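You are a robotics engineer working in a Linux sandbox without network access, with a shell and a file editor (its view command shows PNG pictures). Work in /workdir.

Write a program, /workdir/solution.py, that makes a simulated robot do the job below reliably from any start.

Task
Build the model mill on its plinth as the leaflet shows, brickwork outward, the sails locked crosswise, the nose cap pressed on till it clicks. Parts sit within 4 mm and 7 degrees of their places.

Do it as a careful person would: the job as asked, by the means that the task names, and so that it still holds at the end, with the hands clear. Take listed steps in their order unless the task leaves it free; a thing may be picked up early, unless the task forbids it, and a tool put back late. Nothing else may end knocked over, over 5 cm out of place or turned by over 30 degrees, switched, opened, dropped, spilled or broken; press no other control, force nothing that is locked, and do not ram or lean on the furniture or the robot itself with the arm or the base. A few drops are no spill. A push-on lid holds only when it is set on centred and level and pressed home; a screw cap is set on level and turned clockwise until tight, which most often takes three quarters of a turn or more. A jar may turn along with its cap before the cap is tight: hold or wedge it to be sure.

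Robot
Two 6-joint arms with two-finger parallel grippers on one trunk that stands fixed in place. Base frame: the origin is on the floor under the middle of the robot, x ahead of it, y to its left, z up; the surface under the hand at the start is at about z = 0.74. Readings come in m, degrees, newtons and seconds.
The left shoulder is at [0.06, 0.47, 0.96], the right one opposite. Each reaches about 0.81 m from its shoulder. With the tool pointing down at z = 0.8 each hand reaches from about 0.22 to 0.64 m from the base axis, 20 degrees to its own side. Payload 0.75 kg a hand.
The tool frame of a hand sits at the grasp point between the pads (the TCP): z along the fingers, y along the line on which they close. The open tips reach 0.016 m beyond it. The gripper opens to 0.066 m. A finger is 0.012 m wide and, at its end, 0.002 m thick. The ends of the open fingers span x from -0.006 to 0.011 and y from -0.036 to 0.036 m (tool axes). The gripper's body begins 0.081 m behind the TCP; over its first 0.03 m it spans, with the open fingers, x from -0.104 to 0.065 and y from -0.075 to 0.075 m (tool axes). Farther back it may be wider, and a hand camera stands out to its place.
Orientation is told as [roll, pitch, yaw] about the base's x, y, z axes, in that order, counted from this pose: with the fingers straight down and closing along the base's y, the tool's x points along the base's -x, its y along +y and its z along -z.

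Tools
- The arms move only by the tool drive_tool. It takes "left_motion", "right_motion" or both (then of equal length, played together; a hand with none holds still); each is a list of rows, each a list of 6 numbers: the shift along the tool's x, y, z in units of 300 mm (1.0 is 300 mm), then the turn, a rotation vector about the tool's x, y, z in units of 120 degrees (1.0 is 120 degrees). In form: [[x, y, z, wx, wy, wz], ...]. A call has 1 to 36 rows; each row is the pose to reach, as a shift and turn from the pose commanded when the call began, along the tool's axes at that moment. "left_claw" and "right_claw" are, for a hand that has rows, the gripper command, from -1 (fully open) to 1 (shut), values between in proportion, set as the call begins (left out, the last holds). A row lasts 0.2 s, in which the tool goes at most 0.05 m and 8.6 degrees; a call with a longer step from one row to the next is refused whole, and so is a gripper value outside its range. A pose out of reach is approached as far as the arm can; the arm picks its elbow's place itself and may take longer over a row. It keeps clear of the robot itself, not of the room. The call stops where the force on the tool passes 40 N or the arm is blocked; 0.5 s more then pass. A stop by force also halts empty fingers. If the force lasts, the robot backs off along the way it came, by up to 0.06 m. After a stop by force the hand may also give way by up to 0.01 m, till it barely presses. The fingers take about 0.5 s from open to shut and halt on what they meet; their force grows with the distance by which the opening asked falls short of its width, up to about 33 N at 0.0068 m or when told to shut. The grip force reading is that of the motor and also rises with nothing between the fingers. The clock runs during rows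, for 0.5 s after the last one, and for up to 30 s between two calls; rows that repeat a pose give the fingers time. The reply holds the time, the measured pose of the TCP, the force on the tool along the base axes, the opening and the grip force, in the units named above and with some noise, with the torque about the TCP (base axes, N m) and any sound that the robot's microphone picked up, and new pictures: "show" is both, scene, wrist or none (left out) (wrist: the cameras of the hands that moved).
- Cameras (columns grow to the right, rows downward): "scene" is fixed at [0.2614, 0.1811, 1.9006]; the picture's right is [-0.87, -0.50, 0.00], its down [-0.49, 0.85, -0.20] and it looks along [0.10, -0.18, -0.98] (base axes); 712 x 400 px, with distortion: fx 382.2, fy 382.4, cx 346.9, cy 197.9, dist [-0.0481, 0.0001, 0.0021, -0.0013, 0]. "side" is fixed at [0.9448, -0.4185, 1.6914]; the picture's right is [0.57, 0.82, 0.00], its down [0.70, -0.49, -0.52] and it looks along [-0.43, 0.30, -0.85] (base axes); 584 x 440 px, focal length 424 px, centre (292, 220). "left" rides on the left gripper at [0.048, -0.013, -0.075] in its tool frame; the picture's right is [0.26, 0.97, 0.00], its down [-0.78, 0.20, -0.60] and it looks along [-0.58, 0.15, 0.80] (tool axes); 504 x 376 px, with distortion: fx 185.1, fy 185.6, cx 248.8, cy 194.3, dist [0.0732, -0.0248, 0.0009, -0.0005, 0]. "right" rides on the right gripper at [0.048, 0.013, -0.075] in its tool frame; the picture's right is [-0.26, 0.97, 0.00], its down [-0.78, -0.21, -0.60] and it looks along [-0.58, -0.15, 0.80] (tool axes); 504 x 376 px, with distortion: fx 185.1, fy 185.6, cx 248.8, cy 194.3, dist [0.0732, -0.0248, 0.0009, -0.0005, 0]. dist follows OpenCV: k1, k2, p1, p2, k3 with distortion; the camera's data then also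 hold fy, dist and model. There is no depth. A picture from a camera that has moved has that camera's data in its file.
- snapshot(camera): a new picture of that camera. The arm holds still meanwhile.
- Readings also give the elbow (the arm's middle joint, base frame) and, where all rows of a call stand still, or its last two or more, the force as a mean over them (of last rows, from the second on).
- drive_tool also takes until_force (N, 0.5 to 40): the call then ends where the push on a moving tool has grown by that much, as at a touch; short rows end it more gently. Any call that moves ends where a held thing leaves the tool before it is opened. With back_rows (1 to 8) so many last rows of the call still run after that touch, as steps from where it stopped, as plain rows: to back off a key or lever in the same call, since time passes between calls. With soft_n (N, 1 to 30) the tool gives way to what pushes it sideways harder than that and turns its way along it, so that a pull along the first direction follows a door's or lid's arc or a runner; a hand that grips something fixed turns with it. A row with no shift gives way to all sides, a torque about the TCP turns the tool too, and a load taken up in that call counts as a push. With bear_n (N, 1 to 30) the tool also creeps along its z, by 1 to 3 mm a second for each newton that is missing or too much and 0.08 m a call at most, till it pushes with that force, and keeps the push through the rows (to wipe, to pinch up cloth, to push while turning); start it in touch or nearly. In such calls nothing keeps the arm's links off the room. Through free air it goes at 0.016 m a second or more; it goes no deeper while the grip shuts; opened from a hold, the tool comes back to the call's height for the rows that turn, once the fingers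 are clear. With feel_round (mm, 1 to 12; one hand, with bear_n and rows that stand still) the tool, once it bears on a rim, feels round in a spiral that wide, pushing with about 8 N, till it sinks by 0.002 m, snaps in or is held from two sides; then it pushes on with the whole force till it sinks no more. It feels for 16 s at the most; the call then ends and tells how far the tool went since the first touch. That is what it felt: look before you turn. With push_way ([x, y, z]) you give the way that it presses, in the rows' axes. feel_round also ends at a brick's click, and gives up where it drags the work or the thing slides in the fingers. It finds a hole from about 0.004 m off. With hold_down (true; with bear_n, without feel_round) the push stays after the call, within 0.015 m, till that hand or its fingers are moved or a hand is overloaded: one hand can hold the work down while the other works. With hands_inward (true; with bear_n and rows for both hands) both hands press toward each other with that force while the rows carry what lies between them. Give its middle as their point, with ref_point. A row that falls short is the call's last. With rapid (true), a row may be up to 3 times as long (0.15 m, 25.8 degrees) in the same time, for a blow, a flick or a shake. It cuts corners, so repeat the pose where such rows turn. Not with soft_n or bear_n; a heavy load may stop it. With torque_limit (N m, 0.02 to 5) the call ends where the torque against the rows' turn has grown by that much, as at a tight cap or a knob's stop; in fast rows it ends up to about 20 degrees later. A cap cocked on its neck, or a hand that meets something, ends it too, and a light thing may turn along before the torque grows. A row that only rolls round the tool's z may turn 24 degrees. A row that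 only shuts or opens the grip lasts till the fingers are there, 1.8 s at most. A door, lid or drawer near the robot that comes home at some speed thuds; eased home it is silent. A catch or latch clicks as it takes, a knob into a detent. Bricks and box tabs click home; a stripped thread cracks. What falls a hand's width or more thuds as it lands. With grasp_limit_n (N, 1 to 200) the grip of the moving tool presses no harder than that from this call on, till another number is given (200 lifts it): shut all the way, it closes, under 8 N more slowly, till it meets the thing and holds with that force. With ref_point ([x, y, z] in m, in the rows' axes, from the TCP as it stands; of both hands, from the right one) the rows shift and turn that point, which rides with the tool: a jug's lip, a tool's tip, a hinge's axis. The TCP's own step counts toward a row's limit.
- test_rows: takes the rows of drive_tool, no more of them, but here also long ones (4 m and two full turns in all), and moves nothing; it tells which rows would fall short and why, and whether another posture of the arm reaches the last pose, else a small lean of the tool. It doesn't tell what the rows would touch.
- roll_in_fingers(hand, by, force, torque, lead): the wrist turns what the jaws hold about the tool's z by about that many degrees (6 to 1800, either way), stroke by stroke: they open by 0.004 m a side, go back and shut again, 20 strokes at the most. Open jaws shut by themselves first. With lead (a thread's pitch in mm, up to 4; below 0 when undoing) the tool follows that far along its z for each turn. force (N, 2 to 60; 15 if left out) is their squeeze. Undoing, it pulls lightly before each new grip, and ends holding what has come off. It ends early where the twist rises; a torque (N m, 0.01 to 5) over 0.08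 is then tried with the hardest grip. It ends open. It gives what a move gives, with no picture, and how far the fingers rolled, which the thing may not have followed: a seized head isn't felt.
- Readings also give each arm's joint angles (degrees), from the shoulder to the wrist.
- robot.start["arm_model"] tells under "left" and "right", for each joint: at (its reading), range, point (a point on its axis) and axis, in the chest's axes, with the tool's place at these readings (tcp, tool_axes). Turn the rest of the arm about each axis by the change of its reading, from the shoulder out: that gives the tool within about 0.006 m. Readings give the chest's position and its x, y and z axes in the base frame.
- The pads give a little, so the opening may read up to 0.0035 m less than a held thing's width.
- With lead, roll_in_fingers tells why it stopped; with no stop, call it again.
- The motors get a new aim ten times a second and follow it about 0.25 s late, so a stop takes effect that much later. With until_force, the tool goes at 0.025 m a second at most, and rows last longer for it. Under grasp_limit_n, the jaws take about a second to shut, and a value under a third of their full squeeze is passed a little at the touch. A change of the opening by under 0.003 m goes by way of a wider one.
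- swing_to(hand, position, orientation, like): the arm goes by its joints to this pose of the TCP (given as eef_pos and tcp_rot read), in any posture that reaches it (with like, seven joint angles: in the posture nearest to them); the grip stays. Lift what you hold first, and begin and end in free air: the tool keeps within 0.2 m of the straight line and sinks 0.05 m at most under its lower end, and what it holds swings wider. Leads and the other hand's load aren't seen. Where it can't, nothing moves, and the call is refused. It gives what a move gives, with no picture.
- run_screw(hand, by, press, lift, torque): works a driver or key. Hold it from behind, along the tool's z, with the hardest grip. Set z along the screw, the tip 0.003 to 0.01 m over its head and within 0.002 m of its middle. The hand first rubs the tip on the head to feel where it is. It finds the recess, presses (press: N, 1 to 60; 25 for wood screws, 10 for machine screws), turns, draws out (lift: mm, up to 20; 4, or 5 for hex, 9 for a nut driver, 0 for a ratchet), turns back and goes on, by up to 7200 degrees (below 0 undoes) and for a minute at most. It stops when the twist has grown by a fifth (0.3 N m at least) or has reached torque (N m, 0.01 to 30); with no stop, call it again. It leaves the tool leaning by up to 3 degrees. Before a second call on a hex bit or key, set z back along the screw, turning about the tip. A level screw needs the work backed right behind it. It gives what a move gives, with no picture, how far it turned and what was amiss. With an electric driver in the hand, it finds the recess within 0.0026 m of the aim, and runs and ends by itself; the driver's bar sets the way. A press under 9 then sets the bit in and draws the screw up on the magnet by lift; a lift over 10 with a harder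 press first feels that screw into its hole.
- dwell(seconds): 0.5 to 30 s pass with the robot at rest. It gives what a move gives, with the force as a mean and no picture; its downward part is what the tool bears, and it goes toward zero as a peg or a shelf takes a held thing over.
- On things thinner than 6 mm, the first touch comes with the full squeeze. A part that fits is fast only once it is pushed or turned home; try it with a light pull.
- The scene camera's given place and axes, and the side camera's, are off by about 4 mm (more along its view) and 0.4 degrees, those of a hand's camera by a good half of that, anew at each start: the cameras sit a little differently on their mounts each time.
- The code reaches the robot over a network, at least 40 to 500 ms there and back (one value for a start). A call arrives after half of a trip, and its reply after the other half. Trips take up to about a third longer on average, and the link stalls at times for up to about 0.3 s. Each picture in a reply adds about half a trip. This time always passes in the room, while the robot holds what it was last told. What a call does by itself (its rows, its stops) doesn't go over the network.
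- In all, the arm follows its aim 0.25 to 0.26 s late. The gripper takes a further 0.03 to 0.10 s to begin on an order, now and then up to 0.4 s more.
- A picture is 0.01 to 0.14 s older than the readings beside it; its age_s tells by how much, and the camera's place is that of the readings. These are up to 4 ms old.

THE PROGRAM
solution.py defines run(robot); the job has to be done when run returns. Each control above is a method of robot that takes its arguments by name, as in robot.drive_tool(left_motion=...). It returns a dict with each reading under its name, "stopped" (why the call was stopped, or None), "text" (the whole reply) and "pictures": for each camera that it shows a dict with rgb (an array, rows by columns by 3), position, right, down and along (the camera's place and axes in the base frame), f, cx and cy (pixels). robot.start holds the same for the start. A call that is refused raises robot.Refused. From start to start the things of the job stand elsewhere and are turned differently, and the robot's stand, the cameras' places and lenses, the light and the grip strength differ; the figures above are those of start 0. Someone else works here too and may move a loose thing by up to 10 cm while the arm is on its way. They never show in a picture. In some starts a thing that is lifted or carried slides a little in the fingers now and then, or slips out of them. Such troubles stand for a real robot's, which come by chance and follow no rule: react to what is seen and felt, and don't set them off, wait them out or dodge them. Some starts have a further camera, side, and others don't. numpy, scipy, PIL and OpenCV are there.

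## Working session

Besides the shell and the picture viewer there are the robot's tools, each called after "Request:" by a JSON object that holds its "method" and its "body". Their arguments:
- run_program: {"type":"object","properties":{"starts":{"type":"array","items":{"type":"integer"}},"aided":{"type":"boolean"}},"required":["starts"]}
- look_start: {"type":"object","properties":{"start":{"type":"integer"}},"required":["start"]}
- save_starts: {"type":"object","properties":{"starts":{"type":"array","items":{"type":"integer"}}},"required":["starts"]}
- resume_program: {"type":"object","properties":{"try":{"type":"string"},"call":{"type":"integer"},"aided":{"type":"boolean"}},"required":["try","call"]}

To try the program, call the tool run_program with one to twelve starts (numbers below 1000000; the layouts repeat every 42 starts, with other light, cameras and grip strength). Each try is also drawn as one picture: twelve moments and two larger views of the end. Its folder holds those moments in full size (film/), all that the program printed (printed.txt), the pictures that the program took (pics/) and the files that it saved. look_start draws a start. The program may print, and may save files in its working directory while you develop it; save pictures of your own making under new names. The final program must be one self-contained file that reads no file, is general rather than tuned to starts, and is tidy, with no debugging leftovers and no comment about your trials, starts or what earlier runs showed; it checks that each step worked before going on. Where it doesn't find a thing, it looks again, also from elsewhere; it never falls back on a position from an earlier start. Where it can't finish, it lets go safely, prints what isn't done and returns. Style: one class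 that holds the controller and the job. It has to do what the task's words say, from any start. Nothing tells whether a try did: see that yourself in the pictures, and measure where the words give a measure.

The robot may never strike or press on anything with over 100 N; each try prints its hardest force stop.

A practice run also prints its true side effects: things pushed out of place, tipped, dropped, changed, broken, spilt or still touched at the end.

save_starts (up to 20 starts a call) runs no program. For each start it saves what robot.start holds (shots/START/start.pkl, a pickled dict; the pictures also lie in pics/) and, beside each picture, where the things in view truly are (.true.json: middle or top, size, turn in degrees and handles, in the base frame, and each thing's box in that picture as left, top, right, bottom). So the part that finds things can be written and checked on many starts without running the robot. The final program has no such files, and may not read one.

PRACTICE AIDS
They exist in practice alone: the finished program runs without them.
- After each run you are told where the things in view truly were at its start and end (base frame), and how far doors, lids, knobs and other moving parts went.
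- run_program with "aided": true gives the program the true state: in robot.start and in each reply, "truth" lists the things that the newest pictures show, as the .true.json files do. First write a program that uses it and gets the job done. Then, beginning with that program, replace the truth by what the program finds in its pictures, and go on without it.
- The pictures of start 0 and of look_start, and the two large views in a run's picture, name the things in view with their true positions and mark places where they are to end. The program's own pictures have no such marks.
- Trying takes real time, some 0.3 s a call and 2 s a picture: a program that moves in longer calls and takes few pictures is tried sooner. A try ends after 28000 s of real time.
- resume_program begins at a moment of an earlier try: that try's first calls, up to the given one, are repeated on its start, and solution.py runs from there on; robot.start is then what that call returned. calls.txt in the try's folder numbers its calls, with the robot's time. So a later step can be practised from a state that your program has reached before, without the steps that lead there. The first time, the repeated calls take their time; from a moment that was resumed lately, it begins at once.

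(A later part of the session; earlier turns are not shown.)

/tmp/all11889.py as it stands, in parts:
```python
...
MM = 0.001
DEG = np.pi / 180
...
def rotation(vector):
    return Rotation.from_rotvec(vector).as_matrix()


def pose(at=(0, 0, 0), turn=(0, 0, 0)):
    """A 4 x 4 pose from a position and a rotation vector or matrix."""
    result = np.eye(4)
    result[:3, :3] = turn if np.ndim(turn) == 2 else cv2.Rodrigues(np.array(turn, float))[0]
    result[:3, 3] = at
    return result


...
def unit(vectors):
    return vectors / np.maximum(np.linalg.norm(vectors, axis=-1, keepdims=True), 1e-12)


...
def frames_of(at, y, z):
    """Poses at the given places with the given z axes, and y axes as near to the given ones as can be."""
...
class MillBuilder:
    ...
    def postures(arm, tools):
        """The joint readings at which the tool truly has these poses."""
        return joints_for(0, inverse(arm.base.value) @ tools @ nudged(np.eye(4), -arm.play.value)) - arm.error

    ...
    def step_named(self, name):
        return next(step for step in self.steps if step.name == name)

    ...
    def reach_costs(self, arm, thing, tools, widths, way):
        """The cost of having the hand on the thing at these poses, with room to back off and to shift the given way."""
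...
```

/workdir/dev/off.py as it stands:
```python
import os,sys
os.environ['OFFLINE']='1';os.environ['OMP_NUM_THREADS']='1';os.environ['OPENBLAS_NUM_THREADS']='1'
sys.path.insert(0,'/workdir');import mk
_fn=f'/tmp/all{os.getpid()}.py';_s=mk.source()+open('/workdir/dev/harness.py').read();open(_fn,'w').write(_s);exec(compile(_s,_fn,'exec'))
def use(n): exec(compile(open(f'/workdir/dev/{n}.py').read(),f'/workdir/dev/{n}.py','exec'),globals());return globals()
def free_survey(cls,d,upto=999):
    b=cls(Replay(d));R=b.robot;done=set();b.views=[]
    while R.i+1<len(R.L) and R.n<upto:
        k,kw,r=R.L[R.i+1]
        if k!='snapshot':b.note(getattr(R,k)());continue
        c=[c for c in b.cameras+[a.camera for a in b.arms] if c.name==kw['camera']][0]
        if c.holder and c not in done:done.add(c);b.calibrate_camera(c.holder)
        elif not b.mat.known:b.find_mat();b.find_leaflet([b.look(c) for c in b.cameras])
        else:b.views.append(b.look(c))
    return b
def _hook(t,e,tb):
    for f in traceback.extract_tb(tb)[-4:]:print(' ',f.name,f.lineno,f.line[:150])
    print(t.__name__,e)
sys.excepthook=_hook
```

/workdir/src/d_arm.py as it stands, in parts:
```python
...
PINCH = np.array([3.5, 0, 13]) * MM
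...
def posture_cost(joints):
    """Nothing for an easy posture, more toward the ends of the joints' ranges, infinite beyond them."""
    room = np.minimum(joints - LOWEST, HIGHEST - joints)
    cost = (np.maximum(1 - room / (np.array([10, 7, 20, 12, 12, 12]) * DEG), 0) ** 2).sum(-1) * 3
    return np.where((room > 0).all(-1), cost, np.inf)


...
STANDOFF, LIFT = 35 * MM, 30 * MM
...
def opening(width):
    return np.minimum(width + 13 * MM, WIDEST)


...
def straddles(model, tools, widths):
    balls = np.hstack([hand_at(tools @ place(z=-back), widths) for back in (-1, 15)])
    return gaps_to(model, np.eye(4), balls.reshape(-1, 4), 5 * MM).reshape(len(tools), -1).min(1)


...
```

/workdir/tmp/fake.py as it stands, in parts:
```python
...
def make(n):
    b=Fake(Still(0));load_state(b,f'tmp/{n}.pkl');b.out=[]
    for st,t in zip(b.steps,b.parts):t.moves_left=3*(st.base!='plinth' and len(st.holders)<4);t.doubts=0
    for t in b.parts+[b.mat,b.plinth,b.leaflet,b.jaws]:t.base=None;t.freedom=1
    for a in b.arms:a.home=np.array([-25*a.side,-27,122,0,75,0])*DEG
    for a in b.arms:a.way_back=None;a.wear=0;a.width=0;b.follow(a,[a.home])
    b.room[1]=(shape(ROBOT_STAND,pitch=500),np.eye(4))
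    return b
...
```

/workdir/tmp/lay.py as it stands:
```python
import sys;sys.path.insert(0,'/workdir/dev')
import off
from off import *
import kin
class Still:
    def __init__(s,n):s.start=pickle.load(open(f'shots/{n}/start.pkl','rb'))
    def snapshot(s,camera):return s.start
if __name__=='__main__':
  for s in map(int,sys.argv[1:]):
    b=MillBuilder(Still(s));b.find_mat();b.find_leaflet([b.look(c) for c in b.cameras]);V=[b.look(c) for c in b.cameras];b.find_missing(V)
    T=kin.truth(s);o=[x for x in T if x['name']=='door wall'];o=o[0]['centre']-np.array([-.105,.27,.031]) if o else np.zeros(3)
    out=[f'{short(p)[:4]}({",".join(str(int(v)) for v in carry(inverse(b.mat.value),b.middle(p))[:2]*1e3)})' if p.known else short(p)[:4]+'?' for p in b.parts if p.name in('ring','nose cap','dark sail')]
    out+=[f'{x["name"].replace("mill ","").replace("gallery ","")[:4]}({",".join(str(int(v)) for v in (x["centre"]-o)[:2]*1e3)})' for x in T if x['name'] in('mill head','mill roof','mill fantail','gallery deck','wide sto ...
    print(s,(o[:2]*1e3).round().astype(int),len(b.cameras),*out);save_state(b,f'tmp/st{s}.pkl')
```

```bash
cd /workdir && cat src/b_models.py && cat tmp/dbg3.py tmp/dbg4.py
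```

```text
# ---------------------------------------------------------------- the kit (millimetres; a part goes in along its -z)

QUARTERS = (0, 90, 180, 270)
TABLE_HEIGHT, MAT_THICKNESS = 0.740, 0.011
MAT_HALF = np.array([0.170, 0.420])
PLINTH_ON_MAT = place(10, 0, 16)
TABLE_AREA = (-0.205, 0.33), (-0.57, 0.59)
SURVEY = (-150, 70), (150, 80), (180, 270), (170, 450), (0, 460), (20, 220), (-160, 200), (-160, 330), (-160, 460)
SURROUNDINGS = [box((-220, 900), 1500, (-100, -11)), box((-1000, 900), (640, 900), (-100, 900))]
ROBOT_STAND = [box((-400, 170), 1400, (0, 865))]
SHAFT_TIP = np.array([-83, 0, 22]) * MM  # on the head
# How hard a part is rubbed about at one attempt after the other to get it in; nought is a straight push.
TAB, FLIMSY_TAB, PEG, SHAFT = (1,), (0.7, 1), (0, 0.8, 1), (0, 0, 0.5, 0.7)
# Where the head is held against the cap's push: point between the fingertips, line of closing, width, cost.
BRACES = [((-1, y, 20), X, 54, 0) for y in (-14, 14)] + [((53.9, 0, 35.8), Z, 47.5, 20)]

# Ranges of log brightness, log red over green and log yellow over blue, relative to the mat.
COLOURS = {
    "green": ((-0.9, 0.5), (-0.65, -0.25), (0.10, 0.35)),
    "brown": ((-1.2, 0.2), (0.24, 0.45), (0.30, 0.62)),
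    "black": ((-1.8, -0.45), (-0.03, 0.12), (-0.02, 0.15)),
    "white": ((-0.25, 1.2), (0.03, 0.11), (0.07, 0.19)),
    "red": ((-1.1, 0.5), (0.55, 1.30), (0.28, 0.72)),
    "beech": ((-0.7, 0.9), (0.11, 0.23), (0.24, 0.50)),
    "blue": ((-0.9, 0.4), (-0.50, -0.10), (-0.90, -0.30)),
    "yellow": ((-0.8, 0.5), (0.12, 0.32), (0.60, 1.50)),
    "orange": ((-0.9, 0.4), (0.38, 0.70), (0.55, 1.20)),
    "brick": ((-0.7, 0.3), (0.30, 0.80), (0.30, 0.75)),
}


def spins(count):
    return np.array([place(yaw=360 * k / count) for k in range(count)])


def fixture(solids, marks=(), colours=(), pitch=4.0, patches=()):
    return Record(**vars(shape(solids, marks, pitch)), colours=colours, patches=patches)


def part(solids, marks, colours, likenesses, gates, grips, patches=(), grip_pitch=15):
    """Likenesses are the turns that leave the part looking the same.
    A grip is (point between the fingertips, line of closing, width, cost)."""
    model = fixture(solids, marks, colours, 1.5, patches)
    return Record(**vars(model), likenesses=likenesses, gates=gates, entry=gates[0].height, grips=grips, grip_pitch=grip_pitch,
                  grasps=None, rests=resting_turns(model, likenesses))


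def gate(height, vigours, depth=4.5):
    """A height over its seat at which a part has to be lined up, and how far past that the hand aims."""
    return Record(height=height * MM, vigours=vigours, depth=depth * MM)


def peg(low, high):
    return np.vstack([box(24, 24, (low, high - 3)), box(21.8, 21.8, (low + 1, high))])


def mat_model():
    holders = [moved(box(51.8, 17.8, (0, 11.8)), -105, 170 + 50 * k, -30) for k in range(4)]
    holders += [moved(box(51.8, 16, (0, 8.8)), -95, -250 - 45 * k) for k in range(4)]
    holders += [moved(box(27.8, 42, (0, 12)), 135, 65), moved(box(17.8, 33.8, (0, 11)), 135, -40)]
    holders += [moved(box(20, 31.8, (0, 12)), -105, 385)]
    holders += [moved(box(29, 7.7, (0, 11.5)), 30, y) for y in (-255, -355)]
    pins = [moved(turned((5, 0), (5, 7), sides=6), x, y) for x, y in ((120, -305), (-124, 49))]
    stops = [moved(box((75.7, 85.3), 97, (0, 8)), 10, yaw=yaw) for yaw in QUARTERS]
    label = (-161, -147), 110
    return fixture([box(339.5, 839.5, (-11, 0)), box(*label, (-1, -0.5)), *holders, *pins, *stops], [(rectangle(*label, 2, 0.3), Z)])


def leaflet_model():
    lean = rotation(-Y * 60 * DEG).T
    cells = [rectangle((low, low + 85), 404, 2, 0.3) for low in (12, 97, 182)]
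    return fixture([box((0, 297), 420, (-4, 0)) @ lean], [(cell @ lean, Z @ lean) for cell in cells])


def plinth_model():
    posts = [moved(box((36.3, 43), (36.3, 43), (0, 47)), yaw=yaw) for yaw in QUARTERS]
    marks = [(moved(rectangle((35.8, 42.2), 40.7, 2, 0), yaw=yaw), Z) for yaw in QUARTERS]
    marks += [(rectangle((-64.3, -52.6), 20.7, 2, 0), Z), (rectangle((-74.7, -64.4), 30, 2, 0.2), Z)]
    return fixture([box(149.8, 149.8, (-15.8, 0)), *posts], marks, ("green", "black"), 1.5)


def wall_model(width, heights, door):
    grips = [((x, 0, z), Y, 6, abs(x) / 25 + abs(z - 35) / 25) for x in (0, -21, 21) for z in (41, 20)]
    grips += [((x, 0, 24.7), Z, 49.4, 1) for x in (-28, 28)]
    faces = [(rectangle(52, (16, 42), 1, 3 * side), Y * side, (colour,), True) for side, colour in ((-1, "brick"), (1, "beech"))]
    patches = [faces, [(rectangle(9, (21, 32), 1, -3), -Y, ("blue",), door)]]
    return part([box(71, 6, (0, 49.4)), box(40, 6, (-11.6, 0))], [(rectangle(width, heights, 1, -3), -Y)],
                ("beech", "brick"), spins(1), [gate(47, PEG), gate(12, TAB)], grips, patches)


def railing_model():
    bars = [box(108, 4, (0, 3.5)), box(108, 4, (18.7, 23)), box(40, 4, (-9, 0))]
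    posts = [moved(box(5, 4, (3.5, 18.7)), 12.87 * k) for k in range(-4, 5)]
    grips = [((12.87 * k, 0, 17), Y, 4, k * k / 3) for k in range(4)] + [((32, 0, 11.5), Z, 23, 1)]
    return part(bars + posts, [], ("white",), spins(2), [gate(9, TAB)], grips)


def step_model():
    grips = [((5, 0, 7), Y, 32, 0), ((6, 0, 11), X, 16, 0.8), ((0, 0, 3.5), X, 28, 0.5), ((-6, 0, 3.5), Y, 32, 0.8)]
    solids = [box(28, 31.8, (0, 7)), box((-2, 14), 31.8, (7, 14)), np.vstack([box(11, 20, (-9, 0)), box(8.5, 17.5, (-11, -1))])]
    return part(solids, [], ("white",), spins(1), [gate(11, TAB)], grips)


def deck_model():
    slots = [(moved(rectangle((56.9, 61.3), 40.9, 2, 0), yaw=yaw), Z) for yaw in QUARTERS]
    solids = [box(132, 132, (-7.8, 0)), peg(0, 18.1), box(70, 70, (-15.9, -7.8))]
    return part(solids, slots, ("brown",), spins(4), [gate(8, PEG)], [((0, 0, 7.5), Y, 24, 0), ((50, 0, -3.9), Z, 8, 2)])


def storey_model(width, colour):
    window = rectangle(6.4, (13.5, 23.9), 0, 0)
    window[:, 0] = width / 2 - window[:, 2] * 3 / 37 + 0.3
    marks = [(moved(window, yaw=yaw), moved(X, yaw=yaw)) for yaw in QUARTERS]
    grips = [((0, 0, 44), Y, 24, 0), ((0, 0, 24), Y, width - 4, 1.5), ((0, 0, 24), unit(X + Y), width - 4, 1.5)]
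    solids = [turned((width - 0.2, 0), (width - 6, 36.9), sides=8), peg(36.9, 55)]
    return part(solids, marks, (colour,), spins(4), [gate(18, PEG)], grips)


def head_model():
    shaft = turned((5.9, -27.9), (5.9, -81), (4, -83))[:, [2, 0, 1]] + Z * 22
    solids = [box((-27.9, 25.9), 39.8, (0, 31.9)), box((25.9, 69.8), 11.8, (12.1, 22.9)), shaft]
    marks = [(rectangle(24.7, 10.7, 2, 31.9), Z), (rectangle((43.6, 64.2), 4.7, 2, 22.9), Z)]
    grips = [((x, 0, 17), Y, 40, abs(x) / 30) for x in (0, -15, 14)] + [((38, 0, 17.5), Y, 12, 1.5), ((-20, 0, 16), Z, 32, 1)]
    return part(solids, marks, ("beech", "white"), spins(1), [gate(18, PEG)], grips)


def roof_model():
    solids = [prism(mirrored([(22.9, 0), (22.9, 9.4), (14.8, 21.1), (0, 27.9)]), 0, 53.9), box(24, 10, (-11.2, 0))]
    grips = [((0, 0, 14), X, 54, 0.3), ((0, 12, 15), X, 54, 0.9), ((0, 0, 5), Y, 46, 0.3), ((16, 0, 5), Y, 46, 0.9)]
    return part(solids, [], ("blue",), spins(2), [gate(11.5, FLIMSY_TAB, 3.5)], grips)


def fantail_model():
    wheel = prism(mirrored([(7.7, 0.1), (18.4, 11), (18.4, 26.2), (7.7, 36.9)]), 1, 3.9)
    grips = [((0, 0, 24), Y, 4, 0), ((4, 0, 30), Y, 4, 0.4), ((10, 0, 20), Y, 4, 0.5)]
    grips += [((0, 0, 18.5), rotation(Y * tilt * DEG) @ X, width, cost)
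              for tilt, width, cost in ((0, 37, 0.5), (45, 37, 0.9), (33, 39.7, 3))]
    solids = [wheel, box(27.8, 3.9, (0, 5.8)), box(20, 3.9, (-9.5, 0))]
    return part(solids, [], ("yellow",), spins(2), [gate(10, FLIMSY_TAB, 3.2)], grips, grip_pitch=7.5)


def sail_model(hub_side, colour, heights):
    arm = np.vstack([box((8.4, 22.4), 15.9, 9.9), rectangle(5, 3.8, 0, 88)])
    cloth = box((27.5, 86.6), (2, 27), 2)
    solids = [arm, moved(arm, yaw=180), cloth, moved(cloth, yaw=180), box(16.8, 15.9, sorted((0, 5 * hub_side))),
              turned((15.6, 5 * hub_side), (15.6, 16.8 * hub_side))]
    marks = [(circle(6.8, 16.8 * hub_side), Z * hub_side), (circle(6.8, 0), -Z * hub_side)]
    grips = [((19, 0, 0), Y, 16, 0.2), ((0, 0, 5 * hub_side), Y, 16, 0), ((19, 0, 0), Z, 10, 1), ((38, 10.2, 0), Y, 34, 2)]
    bar, canvas = np.outer([-40, -28, -16, 16, 28, 40], X), np.outer([-70, -60, -45, 45, 60, 70], X + Y / 4)
    patches = [[(points, side, paint, True) for side in (Z, -Z)] for points, paint in ((bar, (colour,)), (canvas, ("white", "beech")))]
    gates = [gate(height, SHAFT) for height in heights]
    return part(solids, marks, (colour, "white", "beech", "brown"), spins(2), gates, grips, patches)


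def ring_model():
    marks = [(circle(6.7, 11), Z), (circle(6.7, 0), -Z)]
    likenesses = np.vstack([spins(16), spins(16) @ pose(Z * 11 * MM, X * np.pi)])
    return part([turned((15.4, 0), (15.4, 11))], marks, ("orange",), likenesses, [gate(54.6, SHAFT)], [((0, 0, 5.5), Y, 16, 0)])


def cap_model():
    solid = turned((17.4, 0), (17.4, 15.2), (13.2, 17), (6.3, 19))
    return part([solid], [(circle(6.5, 0), -Z)], ("red",), spins(32), [gate(8, SHAFT)], [((0, 0, 8.5), Y, 18, 0)])


def kit():
    """The parts in the leaflet's order: name, model, what it sits on, its seat there, and its holders on the mat."""
    window_wall, railing = wall_model(20.4, (15, 37), door=False), railing_model()
    wall_holders = [place(-105, 170 + 50 * k, 12.4, yaw) for k in range(4) for yaw in (-30, 150)]
    railing_holders = [place(-95, -250 - 45 * k, 9.7) for k in range(4)]

    def on_shaft(x, yaw=0):
        return pose(np.array([x, 0, 22]) * MM, -Y * 90 * DEG) @ place(yaw=yaw)

    return [
        *[(f"{side} window wall", window_wall, "plinth", place(yaw=yaw) @ place(y=-39), wall_holders)
          for side, yaw in (("back", 90), ("right", 0))],
        ("door wall", wall_model(21, (9.3, 42.2), door=True), "plinth", place(-39, yaw=-90), wall_holders),
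        ("left window wall", window_wall, "plinth", place(y=39, yaw=180), wall_holders),
        ("doorstep", step_model(), "plinth", place(-58), [place(-105, 385, 12, yaw) for yaw in (0, 180)]),
        ("deck", deck_model(), "plinth", place(z=57.4), []),
        *[(f"{side} railing", railing, "deck", place(yaw=yaw) @ place(y=-59.1), railing_holders)
          for side, yaw in (("back", 90), ("left", 180), ("right", 0), ("front", 270))],
        ("wide storey", storey_model(58, "black"), "deck", place(), []),
        ("medium storey", storey_model(52, "white"), "wide storey", place(z=37), []),
        ("narrow storey", storey_model(46, "red"), "medium storey", place(z=37), []),
        ("head", head_model(), "narrow storey", place(z=37), []),
        ("fantail", fantail_model(), "head", place(53.9, 0, 23), [place(135, -40, 11.2, 90)]),
        ("roof", roof_model(), "head", place(z=32), [place(135, 65, 12.3, 90)]),
        ("ring", ring_model(), "head", on_shaft(-28.4), []),
        ("dark sail", sail_model(-1, "brown", [42.6]), "head", on_shaft(-57.3, -45), []),
        ("light sail", sail_model(1, "beech", [25.9, 10.3]), "head", on_shaft(-57.3, 45), [place(30, -305, 16.1, 90)]),
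        ("nose cap", cap_model(), "head", on_shaft(-75), []),
    ]
import sys;sys.path.insert(0,'/workdir/tmp')
from fake import *
import fake
name,n=sys.argv[1:3]
b=make(n);st=b.step_named(name);t=b.parts[b.steps.index(st)]
print(name,'at',carry(inverse(b.mat.value),b.middle(t))*1e3,'axes',t.value[:3,:3].T.round(2).tolist(),'mat',b.mat.value[:3,3])
print('near',[(short(o),(carry(inverse(b.mat.value),b.middle(o))*1e3).round().tolist()) for o in b.parts if o.known and o is not t and np.linalg.norm(b.middle(o)-b.middle(t))<.12],'leaflet',(carry(inverse(b.mat.value),b.leaflet.value[:3,3])*1e3).round())
earlier=b.parts[:b.steps.index(st)]
def show(tag):
    c,_,a,g=b.cheapest_pick([t],(0,0));print(tag,round(c,1),a and a.name,g and (g[1],g[2]/DEG))
show('now')
with b.with_mill_before(b.steps[0],earlier):show('bare')
with b.with_mill_before(st,earlier):show('later')
with b.with_mill_before(b.steps[0],[x for x in b.things() if x is not t]):show('nothing')
with b.with_mill_before(b.steps[0],[x for x in b.things() if x not in(t,b.mat)]):show('mat only')
import sys;sys.path.insert(0,'/workdir/tmp')
from fake import *
name,n=sys.argv[1:3]
b=make(n);st=b.step_named(name);t=b.parts[b.steps.index(st)];g=grasps_of(t.model);L=t.model.likenesses
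upto=b.step_named(sys.argv[3]) if len(sys.argv)>3 else st
for s_,p in zip(b.steps[:b.steps.index(upto)],b.parts):b.put(p,b.seat(s_),spread(0,0))
R=[]
for how,ex in zip(MAKESHIFTS,g.extras):
    tools=makeshift(L[:,None]@g.tools,g.widths,*how)
    for arm in b.arms:
        T=t.value@tools;P=b.postures(arm,np.array([T,T@pose(-Z*STANDOFF),shifted(T,Z*LIFT)]));pc=posture_cost(P).max(0);ik=np.isfinite(pc)
        if not ik.any():continue
        W=np.broadcast_to(g.widths,ik.shape)[ik];B=b.arm_balls(arm,P[:,ik],opening(W))
        O=[o for o in b.things() if o is not t and np.linalg.norm(b.middle(o)-b.middle(t))<.3+o.model.radius]
        G=np.array([gaps_to(o.model,o.value,B.reshape(-1,4),.005).reshape(B.shape[:-1]).min((0,2)) for o in O])
        for k in range(ik.sum()):R.append((G[:,k].min(),arm.name[0],how[0]/DEG,how[1]*1e3,W[k]*1e3,np.broadcast_to(ex,ik.shape)[ik][k],pc[ik][k],T[ik][k][:3,2],[(short(o),round(x*1e3,1)) for o,x in zip(O,G[:,k].tolist()) if x<0]))
R.sort(key=lambda r:-r[0])
for r in R[:8]:print(r[1],'sl %.0f less %.1f w %.0f ex %.1f pc %.1f'%r[2:7],r[7].round(2),r[8])
```

```bash
cd /workdir && (python3 tmp/dbg3.py roof sv37; python3 tmp/dbg4.py roof sv37 "back window wall") > tmp/o1 2>&1 & cd /workdir && (python3 tmp/dbg3.py roof sv36; python3 tmp/dbg4.py roof sv36 "back window wall") > tmp/o2 2>&1; wait; cat tmp/o1 tmp/o2; cat tmp/fake.py
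```

```text
roof at [128.8414  19.6744  19.3323] axes [[0.99, 0.13, 0.01], [-0.13, 0.99, 0.02], [-0.01, -0.02, 1.0]] mat [ 0.5314 -0.0015  0.7515]
near [('fant', [135.0, -40.0, 25.0])] leaflet [198.  85.  -4.]
now inf None None
bare inf None None
later inf None None
nothing 22.7 left (np.float64(0.046), np.float64(27.0))
mat only inf None None
l sl -27 less 4.5 w 54 ex inf pc 3.6 [ 0.54 -0.55 -0.64] [('plin', -11.8), ('mat', -2.3), ('widestor', -2.1)]
l sl 27 less 4.5 w 46 ex 17.8 pc 3.8 [ 0.69 -0.35 -0.63] [('plin', -13.0), ('mat', -6.7), ('widestor', -2.4)]
l sl -27 less 0.0 w 54 ex inf pc 5.8 [ 0.55 -0.7  -0.46] [('plin', -10.3), ('mat', -1.7), ('widestor', -20.3)]
l sl -27 less 2.0 w 54 ex inf pc 5.3 [ 0.55 -0.7  -0.46] [('plin', -10.9), ('mat', -0.8), ('widestor', -20.7)]
l sl -27 less 4.5 w 54 ex inf pc 4.7 [ 0.55 -0.7  -0.46] [('plin', -12.3), ('widestor', -22.9)]
l sl 27 less 4.5 w 46 ex inf pc 4.4 [ 0.83 -0.34 -0.44] [('plin', -24.3), ('mat', -8.2), ('widestor', -6.1)]
l sl 27 less 2.0 w 46 ex inf pc 5.0 [ 0.83 -0.34 -0.44] [('plin', -25.4), ('mat', -9.3), ('widestor', -5.9)]
l sl -27 less 4.5 w 46 ex inf pc 4.5 [ 0.83 -0.34 -0.44] [('plin', -38.4), ('mat', -44.5), ('widestor', -3.8)]
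roof at [138.215   15.5314  18.4585] axes [[-0.92, 0.39, -0.01], [-0.33, -0.79, -0.52], [-0.21, -0.47, 0.86]] mat [0.4711 0.0424 0.7512]
near [('fant', [135.0, -40.0, 25.0])] leaflet [230.  44.  -5.]
now inf None None
bare inf None None
later inf None None
nothing 1.0 left (np.float64(0.046), np.float64(9.0))
mat only 20.7 left (np.float64(0.046), np.float64(18.0))
l sl -27 less 4.5 w 54 ex inf pc 0.0 [ 0.26 -0.57 -0.78] []
l sl 27 less 4.5 w 54 ex inf pc 0.0 [ 0.34 -0.38 -0.86] []
l sl -27 less 2.0 w 54 ex inf pc 0.0 [ 0.26 -0.57 -0.78] []
l sl 27 less 2.0 w 54 ex inf pc 0.0 [ 0.34 -0.38 -0.86] []
l sl -27 less 0.0 w 54 ex inf pc 0.0 [ 0.26 -0.57 -0.78] []
l sl 36 less 4.5 w 46 ex inf pc 0.2 [ 0.45 -0.42 -0.79] []
l sl -27 less 4.5 w 54 ex inf pc 0.0 [ 0.34 -0.38 -0.86] []
l sl 27 less 0.0 w 54 ex inf pc 0.1 [ 0.34 -0.38 -0.86] [('mat', -0.0)]
import sys;sys.path.insert(0,'/workdir/dev');sys.path.insert(0,'/workdir/tmp')
import off
from off import *
from lay import Still
Still.Refused=type('R',(Exception,),{})
class Fake(MillBuilder):
    out=None
    def report(s,*a):pass
    def say(s,*a):pass
    def follow(s,arm,P,*k):
        if not np.isfinite(P).all():raise Trouble('reach')
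        s.note_pose(arm,joint_frames(arm.shoulder,np.array(P[-1]))[-1]);return {'text':'click'}
    def set_gap(s,arm,g,**k): arm.gap=g if g>arm.width else arm.width-MM
    def regain_aim(s,a):pass
    def snapshot(s,c):return Record(pose=s.where(c),scores={})
    def study(s,v,*f,**k):v.scores={t:.9 for t in f};return v
    def study_again(s,*a):pass
    def judge(s,t,g,*a):s.j=getattr(s,'j',0)+1e-7;return .9+s.j,g
    def identify(s,*a):return 0,None
    def press_home(s,w):s.glide(w.arm,s.seating(w,0));s.out+=[f'nowatch {short(w.step)}']*(len(w.cameras)<2)
    def squeeze(s,*a):s.clicked=True
    def brace(s,a):
        try:super().brace(a)
        finally:c=s.brace_costs;s.out.append(f'BRACE{a.name[0]} {c[0,:144].min():.1f} {c[:,:144].min():.1f} {c[:,144:].min():.1f}')
    def recover(s,t):s.out.append('!'+str(t).replace('the ','')+'<'+'/'.join(f.name for f in traceback.extract_tb(t.__traceback__)[3:])+'>'*('way' in str(t)) if 'way' in str(t) else '!'+str(t)[:8]);sys.stdout=None;super().recover(t);sys.stdout=sys.__stdout__
    def search(s,t):raise Trouble('lost')
    def take(s,arm,t,g):
        if not t.holder and (s.plan_cost[0]>6 or abs(g[2])>.2):s.out.append(f'{short(t)}:{arm.name[0]}{s.plan_cost[0]:.0f}'+(f'sk{g[2]/DEG:.0f}' if g[2] else '')+f'w{g[1]*1e3:.0f}')
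        super().take(arm,t,g)
    def change_grasp(s,t,f,tk):s.out.append('PASS' if tk else 'LAY');super().change_grasp(t,f,tk)
    def park(s,t):s.out.append('PARK');super().park(t)
def make(n):
    b=Fake(Still(0));load_state(b,f'tmp/{n}.pkl');b.out=[]
    for st,t in zip(b.steps,b.parts):t.moves_left=3*(st.base!='plinth' and len(st.holders)<4);t.doubts=0
    for t in b.parts+[b.mat,b.plinth,b.leaflet,b.jaws]:t.base=None;t.freedom=1
    for a in b.arms:a.home=np.array([-25*a.side,-27,122,0,75,0])*DEG
    for a in b.arms:a.way_back=None;a.wear=0;a.width=0;b.follow(a,[a.home])
    b.room[1]=(shape(ROBOT_STAND,pitch=500),np.eye(4))
    return b
if __name__=='__main__':
  for n in sys.argv[1:]:
    b=make(n);t0=time.time()
    for st in b.steps:
        if st is b.steps[-1]:o=b.out;b.out=[];save_state(b,f'tmp/cap_{n}.pkl');b.out=o
        C=[t for t in b.loose_parts(st) if t.known]
        if not C or not b.attempt(lambda:b.add(st),2):
            t=b.arms[0].load or b.arms[1].load
            if t:b.hand_to(t,None);t.known=False
            if not t or t.model is not st.model:t=b.loose_parts(st)[0]
            b.put(t,b.seat(st),spread(0,0));b.built[st.name]=t;b.out+=['FAIL '+short(st)]*bool(C)
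    print(n,b.mat.value[:2,3],' '.join(b.out),f'{time.time()-t0:.0f}s',flush=True)
```

```bash
cd /workdir && ls runs | grep -E "start(36|37)$"; python3 - <<'E'
import json,glob
for n in range(44):
    f=f'shots/{n}/pics/000_scene.true.json'
    try:d=json.load(open(f))
    except Exception as e:print(n,e);continue
    T=d if isinstance(d,list) else d.get('things',d)
    if n==0:print(str(T)[:600])
    r=[t for t in T if 'roof' in t.get('name','')] if isinstance(T,list) else None
    m=[t for t in T if 'fantail' in t.get('name','')]
    print(n,[(t['name'],t.get('middle') or t.get('top'),t.get('turn')) for t in r+m])
E
```

```text
015_start36
016_start36
019_start36
020_start36
023_start37
024_start37
[{'name': 'door wall', 'centre': [0.42, 0.265, 0.782], 'size': [0.071, 0.006, 0.061], 'yaw': -30.0, 'tilt': 0, 'foot_top_z': [0.752, 0.813], 'box': [275, 263, 291, 287]}, {'name': 'window wall', 'centre': [0.42, 0.165, 0.782], 'size': [0.071, 0.006, 0.061], 'yaw': -30.0, 'tilt': 0, 'foot_top_z': [0.752, 0.813], 'box': [296, 236, 307, 253]}, {'name': 'window wall', 'centre': [0.42, 0.215, 0.782], 'size': [0.071, 0.006, 0.061], 'yaw': -30.0, 'tilt': 0, 'foot_top_z': [0.752, 0.813], 'box': [285, 248, 299, 271]}, {'name': 'window wall', 'centre': [0.42, 0.315, 0.782], 'size': [0.071, 0.006, 0.061]
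0 [('mill roof', None, None), ('mill fantail', None, None)]
1 [('mill roof', None, None), ('mill fantail', None, None)]
2 [('mill roof', None, None), ('mill fantail', None, None)]
3 [('mill roof', None, None), ('mill fantail', None, None)]
4 [('mill roof', None, None), ('mill fantail', None, None)]
5 [('mill roof', None, None), ('mill fantail', None, None)]
6 [('mill roof', None, None), ('mill fantail', None, None)]
7 [('mill roof', None, None), ('mill fantail', None, None)]
8 [('mill roof', None, None), ('mill fantail', None, None)]
9 [('mill roof', None, None), ('mill fantail', None, None)]
10 [('mill roof', None, None), ('mill fantail', None, None)]
11 [('mill roof', None, None), ('mill fantail', None, None)]
12 [('mill roof', None, None), ('mill fantail', None, None)]
13 [('mill roof', None, None), ('mill fantail', None, None)]
14 [('mill roof', None, None), ('mill fantail', None, None)]
15 [('mill roof', None, None), ('mill fantail', None, None)]
16 [('mill roof', None, None), ('mill fantail', None, None)]
17 [('mill roof', None, None), ('mill fantail', None, None)]
18 [('mill roof', None, None), ('mill fantail', None, None)]
19 [('mill roof', None, None), ('mill fantail', None, None)]
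20 [('mill roof', None, None), ('mill fantail', None, None)]
21 [('mill roof', None, None), ('mill fantail', None, None)]
22 [('mill roof', None, None), ('mill fantail', None, None)]
23 [('mill roof', None, None), ('mill fantail', None, None)]
24 [('mill roof', None, None), ('mill fantail', None, None)]
25 [('mill roof', None, None), ('mill fantail', None, None)]
26 [('mill roof', None, None), ('mill fantail', None, None)]
27 [('mill roof', None, None), ('mill fantail', None, None)]
28 [('mill roof', None, None), ('mill fantail', None, None)]
29 [('mill roof', None, None), ('mill fantail', None, None)]
30 [('mill roof', None, None), ('mill fantail', None, None)]
31 [('mill roof', None, None), ('mill fantail', None, None)]
32 [('mill roof', None, None), ('mill fantail', None, None)]
33 [('mill roof', None, None), ('mill fantail', None, None)]
34 [('mill roof', None, None), ('mill fantail', None, None)]
35 [('mill roof', None, None), ('mill fantail', None, None)]
36 [('mill roof', None, None), ('mill fantail', None, None)]
37 [('mill roof', None, None), ('mill fantail', None, None)]
38 [('mill roof', None, None), ('mill fantail', None, None)]
39 [('mill roof', None, None), ('mill fantail', None, None)]
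40 [('mill roof', None, None), ('mill fantail', None, None)]
41 [('mill roof', None, None), ('mill fantail', None, None)]
42 [('mill roof', None, None), ('mill fantail', None, None)]
43 [('mill roof', None, None), ('mill fantail', None, None)]
```

```bash
cd /workdir && python3 - <<'E'
import json,glob,os
for n in sorted(map(int,os.listdir('shots'))):
    T=json.load(open(f'shots/{n}/pics/000_scene.true.json'))
    r=[t for t in T if 'roof' in t['name']][0];m=[t for t in T if 'fantail' in t['name']][0]
    print(n,'roof-fantail',[round((a-b)*1e3) for a,b in zip(r['centre'],m['centre'])],r['yaw'],r['tilt'],'| fantail',m['centre'],m['yaw'],m['tilt'])
E
```

```text
Traceback (most recent call last):
  File "<stdin>", line 4, in <module>
TypeError: string indices must be integers, not 'str'
```

Request:
{"method": "save_starts", "body": {"starts": [78,79,120,121]}}

```text
shots/78: start.pkl, pics/000_scene.true.json, pics/000_right.true.json, pics/000_left.true.json, pics/000_side.true.json
shots/79: start.pkl, pics/000_scene.true.json, pics/000_right.true.json, pics/000_left.true.json, pics/000_side.true.json
shots/120: start.pkl, pics/000_scene.true.json, pics/000_right.true.json, pics/000_left.true.json, pics/000_side.true.json
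shots/121: start.pkl, pics/000_scene.true.json, pics/000_right.true.json, pics/000_left.true.json, pics/000_side.true.json
```

```bash
cd /workdir && python3 - <<'E'
import json,glob,os
for n in sorted(map(int,os.listdir('shots'))):
    T=json.load(open(f'shots/{n}/pics/000_scene.true.json'));T=T['things']
    r=[t for t in T if 'roof' in t['name']][0];m=[t for t in T if 'fantail' in t['name']][0]
    d=[round((a-b)*1e3) for a,b in zip(r['centre'],m['centre'])]
    if n<2 or abs(d[1]-105)>1 or abs(d[0])>1 or n>43:print(n,n%42,'roof-fantail',d,r['yaw'],r['tilt'],'| fantail',m['centre'],m['yaw'],m['tilt'])
E
```

```text
0 0 roof-fantail [0, 105, -4] 0.0 0 | fantail [0.66, -0.045, 0.775] -90.0 0
1 1 roof-fantail [0, 105, -4] 0.0 0 | fantail [0.56, -0.045, 0.775] -90.0 0
2 2 roof-fantail [-263, 145, -5] 85.0 0 | fantail [0.66, -0.045, 0.775] -90.0 0
3 3 roof-fantail [-263, 62, -5] 19.0 0 | fantail [0.61, 0.005, 0.775] -90.0 0
6 6 roof-fantail [12, 194, -5] -6.0 0 | fantail [0.61, 0.005, 0.775] -90.0 0
7 7 roof-fantail [-142, 184, -5] 81.0 0 | fantail [0.66, -0.045, 0.775] -90.0 0
8 8 roof-fantail [-233, -117, -5] -45.0 0 | fantail [0.56, -0.045, 0.775] -90.0 0
10 10 roof-fantail [-5, 65, -4] -25.0 2 | fantail [0.66, -0.045, 0.775] -90.0 0
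12 12 roof-fantail [-278, 11, -5] 177.0 0 | fantail [0.66, -0.045, 0.775] -90.0 0
15 15 roof-fantail [-13, 205, -5] -30.0 0 | fantail [0.61, -0.045, 0.775] -90.0 0
18 18 roof-fantail [-12, 71, -4] -177.0 2 | fantail [0.56, -0.045, 0.775] -90.0 0
19 19 roof-fantail [-283, 140, -5] -114.0 0 | fantail [0.56, -0.045, 0.775] -90.0 0
24 24 roof-fantail [-157, 292, -5] 36.0 0 | fantail [0.61, -0.045, 0.775] -90.0 0
25 25 roof-fantail [-254, 146, -5] -108.0 0 | fantail [0.61, 0.005, 0.775] -90.0 0
32 32 roof-fantail [51, 292, -16] -94.0 0 | fantail [0.66, -0.045, 0.775] -90.0 0
34 34 roof-fantail [-163, 283, -5] 154.0 0 | fantail [0.61, 0.005, 0.775] -90.0 0
35 35 roof-fantail [61, 327, -16] -122.0 30 | fantail [0.61, 0.005, 0.775] -90.0 0
36 36 roof-fantail [3, 56, -5] 67.0 30 | fantail [0.61, 0.005, 0.775] -90.0 0
37 37 roof-fantail [-7, 60, -4] -83.0 2 | fantail [0.66, -0.045, 0.775] -90.0 0
38 38 roof-fantail [-41, 176, -5] 174.0 0 | fantail [0.56, 0.005, 0.775] -90.0 0
40 40 roof-fantail [68, -226, -16] -108.0 0 | fantail [0.66, -0.045, 0.775] -90.0 0
41 41 roof-fantail [8, 154, -4] -156.0 1 | fantail [0.61, 0.055, 0.775] -90.0 0
51 9 roof-fantail [0, 105, -4] 0.0 0 | fantail [0.56, -0.045, 0.775] -90.0 0
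78 36 roof-fantail [3, 56, -5] 67.0 30 | fantail [0.61, 0.005, 0.775] -90.0 0
79 37 roof-fantail [-7, 60, -4] -83.0 2 | fantail [0.66, -0.045, 0.775] -90.0 0
93 9 roof-fantail [0, 105, -4] 0.0 0 | fantail [0.56, -0.045, 0.775] -90.0 0
120 36 roof-fantail [3, 56, -5] 67.0 30 | fantail [0.61, 0.005, 0.775] -90.0 0
121 37 roof-fantail [-7, 60, -4] -83.0 2 | fantail [0.66, -0.045, 0.775] -90.0 0
135 9 roof-fantail [0, 105, -4] 0.0 0 | fantail [0.56, -0.045, 0.775] -90.0 0
177 9 roof-fantail [0, 105, -4] 0.0 0 | fantail [0.56, -0.045, 0.775] -90.0 0
219 9 roof-fantail [0, 105, -4] 0.0 0 | fantail [0.56, -0.045, 0.775] -90.0 0
261 9 roof-fantail [0, 105, -4] 0.0 0 | fantail [0.56, -0.045, 0.775] -90.0 0
303 9 roof-fantail [0, 105, -4] 0.0 0 | fantail [0.56, -0.045, 0.775] -90.0 0
345 9 roof-fantail [0, 105, -4] 0.0 0 | fantail [0.56, -0.045, 0.775] -90.0 0
387 9 roof-fantail [0, 105, -4] 0.0 0 | fantail [0.56, -0.045, 0.775] -90.0 0
429 9 roof-fantail [0, 105, -4] 0.0 0 | fantail [0.56, -0.045, 0.775] -90.0 0
471 9 roof-fantail [0, 105, -4] 0.0 0 | fantail [0.56, -0.045, 0.775] -90.0 0
513 9 roof-fantail [0, 105, -4] 0.0 0 | fantail [0.56, -0.045, 0.775] -90.0 0
```

```bash
cd /workdir && cat > tmp/roof1.py <<'E'
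import sys;sys.path.insert(0,'/workdir/tmp')
from fake import *
n=sys.argv[1]
b=make(n);st=b.step_named('roof');t=b.parts[b.steps.index(st)];m=t.model
for nm in sys.argv[2:]:b.parts[b.steps.index(b.step_named(nm))].known=False
R=[]
pairs=[]
for dx in (0,5,-5,10,-10,15,-15):
  for x0 in (0,-12,12):
    for (ya,za),(yb,zb) in (((22.9,5),(-22.9,5)),((22.9,8),(-22.9,8)),((18.8,15),(-22.9,4)),((14.8,21.1),(-22.9,1)),((14.8,21.1),(-22.9,7)),((21,12),(-21,12))):
        pairs.append((np.array([x0+dx,ya,za]),np.array([x0-dx,yb,zb])))
for dy in (0,5,-5,9,-9):
  for dz in (0,5,9):
    for z in (14,19):pairs.append((np.array([27,dy,z+dz]),np.array([-27,-dy,z-dz])))
for a,c in pairs:
    line=unit(a-c);w=np.linalg.norm(a-c)
    ways=rotation(np.outer(np.arange(0,360,5)*DEG,line))@unit(np.cross(line,Z))
    T=np.array([f@pose(-PINCH) for s in (1,-1) for f in frames_of((a+c)/2*MM,line*s,ways)])
    T=(m.likenesses[:,None]@T).reshape(-1,4,4)
    for arm in b.arms:
        ok=np.isfinite(posture_cost(b.postures(arm,t.value@T)))
        if not ok.any():continue
        TT=T[ok];W=np.full(len(TT),w*MM)
        room=straddles(m,TT,opening(W))
        cost=b.reach_costs(arm,t,t.value@TT,W,Z*LIFT)
        cost[room<-1.3*MM]=np.inf
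        k=cost.argmin()
        if np.isfinite(cost[k]):R.append((cost[k],arm.name,a,c,w,room[k]*1e3,(t.value@TT[k])[:3,2]))
R.sort(key=lambda r:r[0])
for r in R[:25]:print('%.1f'%r[0],r[1],r[2],r[3],'w %.1f room %.1f'%r[4:6],r[6].round(2))
E
(python3 tmp/roof1.py sv37 > tmp/o1 2>&1 & python3 tmp/roof1.py sv36 > tmp/o2 2>&1; wait); cat tmp/o1; echo; cat tmp/o2
```

```text
4.6 left [17.  14.8 21.1] [  7.  -22.9   7. ] w 41.5 room 3.6 [ 0.68 -0.31 -0.66]
30.4 left [22.  14.8 21.1] [  2.  -22.9   7. ] w 44.9 room 2.1 [ 0.53 -0.43 -0.73]
33.2 left [27.  14.8 21.1] [ -3.  -22.9   7. ] w 50.2 room 1.0 [ 0.51 -0.52 -0.69]
42.1 left [ 5.  14.8 21.1] [ -5.  -22.9   7. ] w 41.5 room 3.3 [ 0.74 -0.3  -0.6 ]
43.2 left [10.  14.8 21.1] [-10.  -22.9   7. ] w 44.9 room 1.4 [ 0.59 -0.44 -0.68]

0.0 left [22.  14.8 21.1] [  2.  -22.9   7. ] w 44.9 room 2.0 [ 0.4  -0.24 -0.88]
0.0 left [17.  14.8 21.1] [  7.  -22.9   1. ] w 43.9 room 4.0 [ 0.41 -0.24 -0.88]
0.1 left [10.  14.8 21.1] [-10.  -22.9   7. ] w 44.9 room 1.4 [ 0.45 -0.3  -0.84]
0.1 left [22.  14.8 21.1] [  2.  -22.9   1. ] w 47.2 room 2.4 [ 0.33 -0.3  -0.89]
0.1 left [10.  14.8 21.1] [-10.  -22.9   1. ] w 47.2 room 1.9 [ 0.38 -0.36 -0.85]
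0.1 left [-2.  14.8 21.1] [-22.  -22.9   7. ] w 44.9 room 1.1 [ 0.49 -0.36 -0.8 ]
0.1 left [-2.  18.8 15. ] [-22.  -22.9   4. ] w 47.5 room 0.8 [ 0.52 -0.25 -0.82]
0.1 left [-2.  14.8 21.1] [-22.  -22.9   1. ] w 47.2 room 1.4 [ 0.43 -0.41 -0.8 ]
0.1 left [15.  14.8 21.1] [-15.  -22.9   1. ] w 52.2 room 0.1 [ 0.31 -0.42 -0.85]
0.2 left [ 3.  14.8 21.1] [-27.  -22.9   1. ] w 52.2 room -0.5 [ 0.35 -0.48 -0.8 ]
0.2 left [10.  18.8 15. ] [-10.  -22.9   4. ] w 47.5 room 1.7 [ 0.47 -0.19 -0.86]
0.3 left [15.  14.8 21.1] [-15.  -22.9   7. ] w 50.2 room -0.1 [ 0.34 -0.32 -0.89]
0.4 left [ 3.  14.8 21.1] [-27.  -22.9   7. ] w 50.2 room -0.7 [ 0.37 -0.38 -0.84]
0.4 left [15.  18.8 15. ] [-15.  -22.9   4. ] w 52.5 room -0.9 [ 0.42 -0.28 -0.86]
0.4 left [17.  14.8 21.1] [  7.  -22.9   7. ] w 41.5 room 3.5 [ 0.47 -0.15 -0.87]
0.5 left [27  9 23] [-27  -9   5] w 59.7 room 0.6 [ 0.19 -0.61 -0.77]
0.6 left [27  9 28] [-27  -9  10] w 59.7 room 0.3 [ 0.19 -0.61 -0.77]
0.6 left [ 5.  14.8 21.1] [ -5.  -22.9   1. ] w 43.9 room 4.0 [ 0.41 -0.24 -0.88]
0.6 left [22.  18.8 15. ] [  2.  -22.9   4. ] w 47.5 room 1.7 [ 0.43 -0.12 -0.89]
0.8 left [12.  14.8 21.1] [ 12.  -22.9   1. ] w 42.7 room 5.0 [ 0.42 -0.12 -0.9 ]
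1.3 left [-7.  14.8 21.1] [-17.  -22.9   1. ] w 43.9 room 4.0 [ 0.47 -0.28 -0.84]
1.4 left [12.  14.8 21.1] [ 12.  -22.9   7. ] w 40.3 room 3.6 [ 0.53 -0.05 -0.85]
1.5 left [ 5.  14.8 21.1] [ -5.  -22.9   7. ] w 41.5 room 3.5 [ 0.47 -0.15 -0.87]
1.8 left [27.  14.8 21.1] [ -3.  -22.9   7. ] w 50.2 room 0.9 [ 0.31 -0.24 -0.92]
2.0 left [ 7.  14.8 21.1] [ 17.  -22.9   1. ] w 43.9 room 3.8 [ 0.47 -0.03 -0.88]
```

```bash
cd /workdir && python3 - <<'E'
s=open('tmp/roof1.py').read()
a=s.index('for dx in');c=s.index('for a,c in pairs')
s=s[:a]+'''for dx in (0,2,3.5,5,7):
  for x0 in (-12,-6,0,6,12,16,20):
    for (ya,za),(yb,zb) in (((17,18),(-22.9,7)),((14.8,21.1),(-22.9,4)),((14.8,21.1),(-22.9,7)),((14.8,21.1),(-22.9,9)),((17,18),(-22.9,9))):
        pairs.append((np.array([x0+dx,ya,za]),np.array([x0-dx,yb,zb])))
'''+s[c:]
s=s.replace("(t.value@TT[k])[:3,2]))","(t.value@TT[k])[:3,2],np.sort(cost)[:4].round(1)))").replace("r[6].round(2))","r[6].round(2),r[7])").replace('360,5)','360,2.5)')
open('tmp/roof2.py','w').write(s)
E
python3 tmp/roof2.py sv37; grep -n "def frames_of" -A8 src/a_geometry.py
```

```text
1.6 left [27.  14.8 21.1] [ 13.  -22.9   9. ] w 42.0 room 2.8 [ 0.62 -0.34 -0.71] [1.6 2.3 2.4 4. ]
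2.0 left [25.  14.8 21.1] [ 15.  -22.9   7. ] w 41.5 room 3.5 [ 0.65 -0.32 -0.69] [2.  2.3 2.8 3.6]
2.3 left [23.  14.8 21.1] [  9.  -22.9   9. ] w 42.0 room 2.7 [ 0.65 -0.34 -0.68] [2.3 2.3 3.6 4. ]
2.5 left [21.  14.8 21.1] [ 11.  -22.9   7. ] w 41.5 room 3.5 [ 0.65 -0.32 -0.69] [2.5 2.8 3.3 4. ]
2.5 left [25.  14.8 21.1] [ 15.  -22.9   9. ] w 40.8 room 3.2 [ 0.68 -0.28 -0.67] [ 2.5  2.6  3.4 24.1]
2.5 left [27.  14.8 21.1] [ 13.  -22.9   7. ] w 42.6 room 3.1 [ 0.58 -0.37 -0.73] [2.5 2.9 3.6 4.6]
2.9 left [27 17 18] [ 13.  -22.9   7. ] w 43.7 room 2.7 [ 0.66 -0.3  -0.68] [ 2.9  3.2 35.6  inf]
3.0 left [25.  14.8 21.1] [ 15.  -22.9   4. ] w 42.6 room 3.6 [ 0.61 -0.37 -0.7 ] [3.  3.5 4.8 5.1]
3.0 left [21.  14.8 21.1] [ 11.  -22.9   9. ] w 40.8 room 3.2 [ 0.68 -0.28 -0.67] [3.  3.4 3.5 inf]
3.2 left [23.  14.8 21.1] [  9.  -22.9   7. ] w 42.6 room 3.0 [ 0.61 -0.37 -0.7 ] [3.2 3.5 4.9 inf]
3.3 left [23.5 14.8 21.1] [ 16.5 -22.9   7. ] w 40.9 room 3.7 [ 0.67 -0.27 -0.69] [ 3.3  3.5  3.7 29.7]
3.5 left [27 17 18] [ 13.  -22.9   9. ] w 43.2 room 2.6 [ 0.67 -0.27 -0.69] [ 3.5 32.3  inf  inf]
3.7 left [19.5 14.8 21.1] [ 12.5 -22.9   4. ] w 42.0 room 3.9 [ 0.63 -0.33 -0.7 ] [ 3.7  4.2  4.4 25.1]
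3.8 left [23 17 18] [  9.  -22.9   7. ] w 43.7 room 2.7 [ 0.66 -0.3  -0.68] [3.8 4.3 4.4 inf]
3.8 left [17.  14.8 21.1] [  7.  -22.9   9. ] w 40.8 room 3.2 [ 0.68 -0.28 -0.67] [ 3.8  4.  30.6  inf]
3.9 left [19.5 14.8 21.1] [ 12.5 -22.9   7. ] w 40.9 room 3.7 [ 0.67 -0.27 -0.69] [ 3.9  4.2 30.4  inf]
4.1 left [23.5 14.8 21.1] [ 16.5 -22.9   9. ] w 40.2 room 3.5 [ 0.7  -0.24 -0.67] [ 4.1  4.2 26.3  inf]
4.2 left [19.  14.8 21.1] [  5.  -22.9   9. ] w 42.0 room 2.6 [ 0.65 -0.34 -0.68] [4.2 4.9 5.  6.2]
4.2 left [23.5 14.8 21.1] [ 16.5 -22.9   4. ] w 42.0 room 3.9 [ 0.6  -0.34 -0.73] [ 4.2  4.7  4.8 31.6]
4.2 left [23 17 18] [  9.  -22.9   9. ] w 43.2 room 2.4 [ 0.7  -0.27 -0.66] [4.2 4.4 inf inf]
4.6 left [17.  14.8 21.1] [  7.  -22.9   7. ] w 41.5 room 3.6 [ 0.68 -0.31 -0.66] [ 4.6  5.   5.1 33.8]
4.7 left [21.  14.8 21.1] [ 11.  -22.9   4. ] w 42.6 room 3.6 [ 0.61 -0.37 -0.7 ] [ 4.7  5.1  5.8 36.4]
4.7 left [27.  14.8 21.1] [ 13.  -22.9   4. ] w 43.7 room 3.0 [ 0.53 -0.42 -0.73] [ 4.7 33.3 42.1  inf]
5.0 left [25 17 18] [ 15.  -22.9   7. ] w 42.6 room 3.0 [ 0.69 -0.25 -0.68] [ 5.  43.5  inf  inf]
5.0 left [19.5 14.8 21.1] [ 12.5 -22.9   9. ] w 40.2 room 3.5 [ 0.7  -0.24 -0.67] [ 5.  26.4  inf  inf]
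97:def frames_of(at, y, z):
98-    """Poses at the given places with the given z axes, and y axes as near to the given ones as can be."""
99-    at, y, z = np.broadcast_arrays(at, y, unit(z))
100-    x = unit(np.cross(y, z))
101-    frames = np.zeros(at.shape[:-1] + (4, 4))
102-    frames[..., :3, :] = np.stack([x, np.cross(z, x), z, at], -1)
103-    frames[..., 3, 3] = 1
104-    return frames
105-
```

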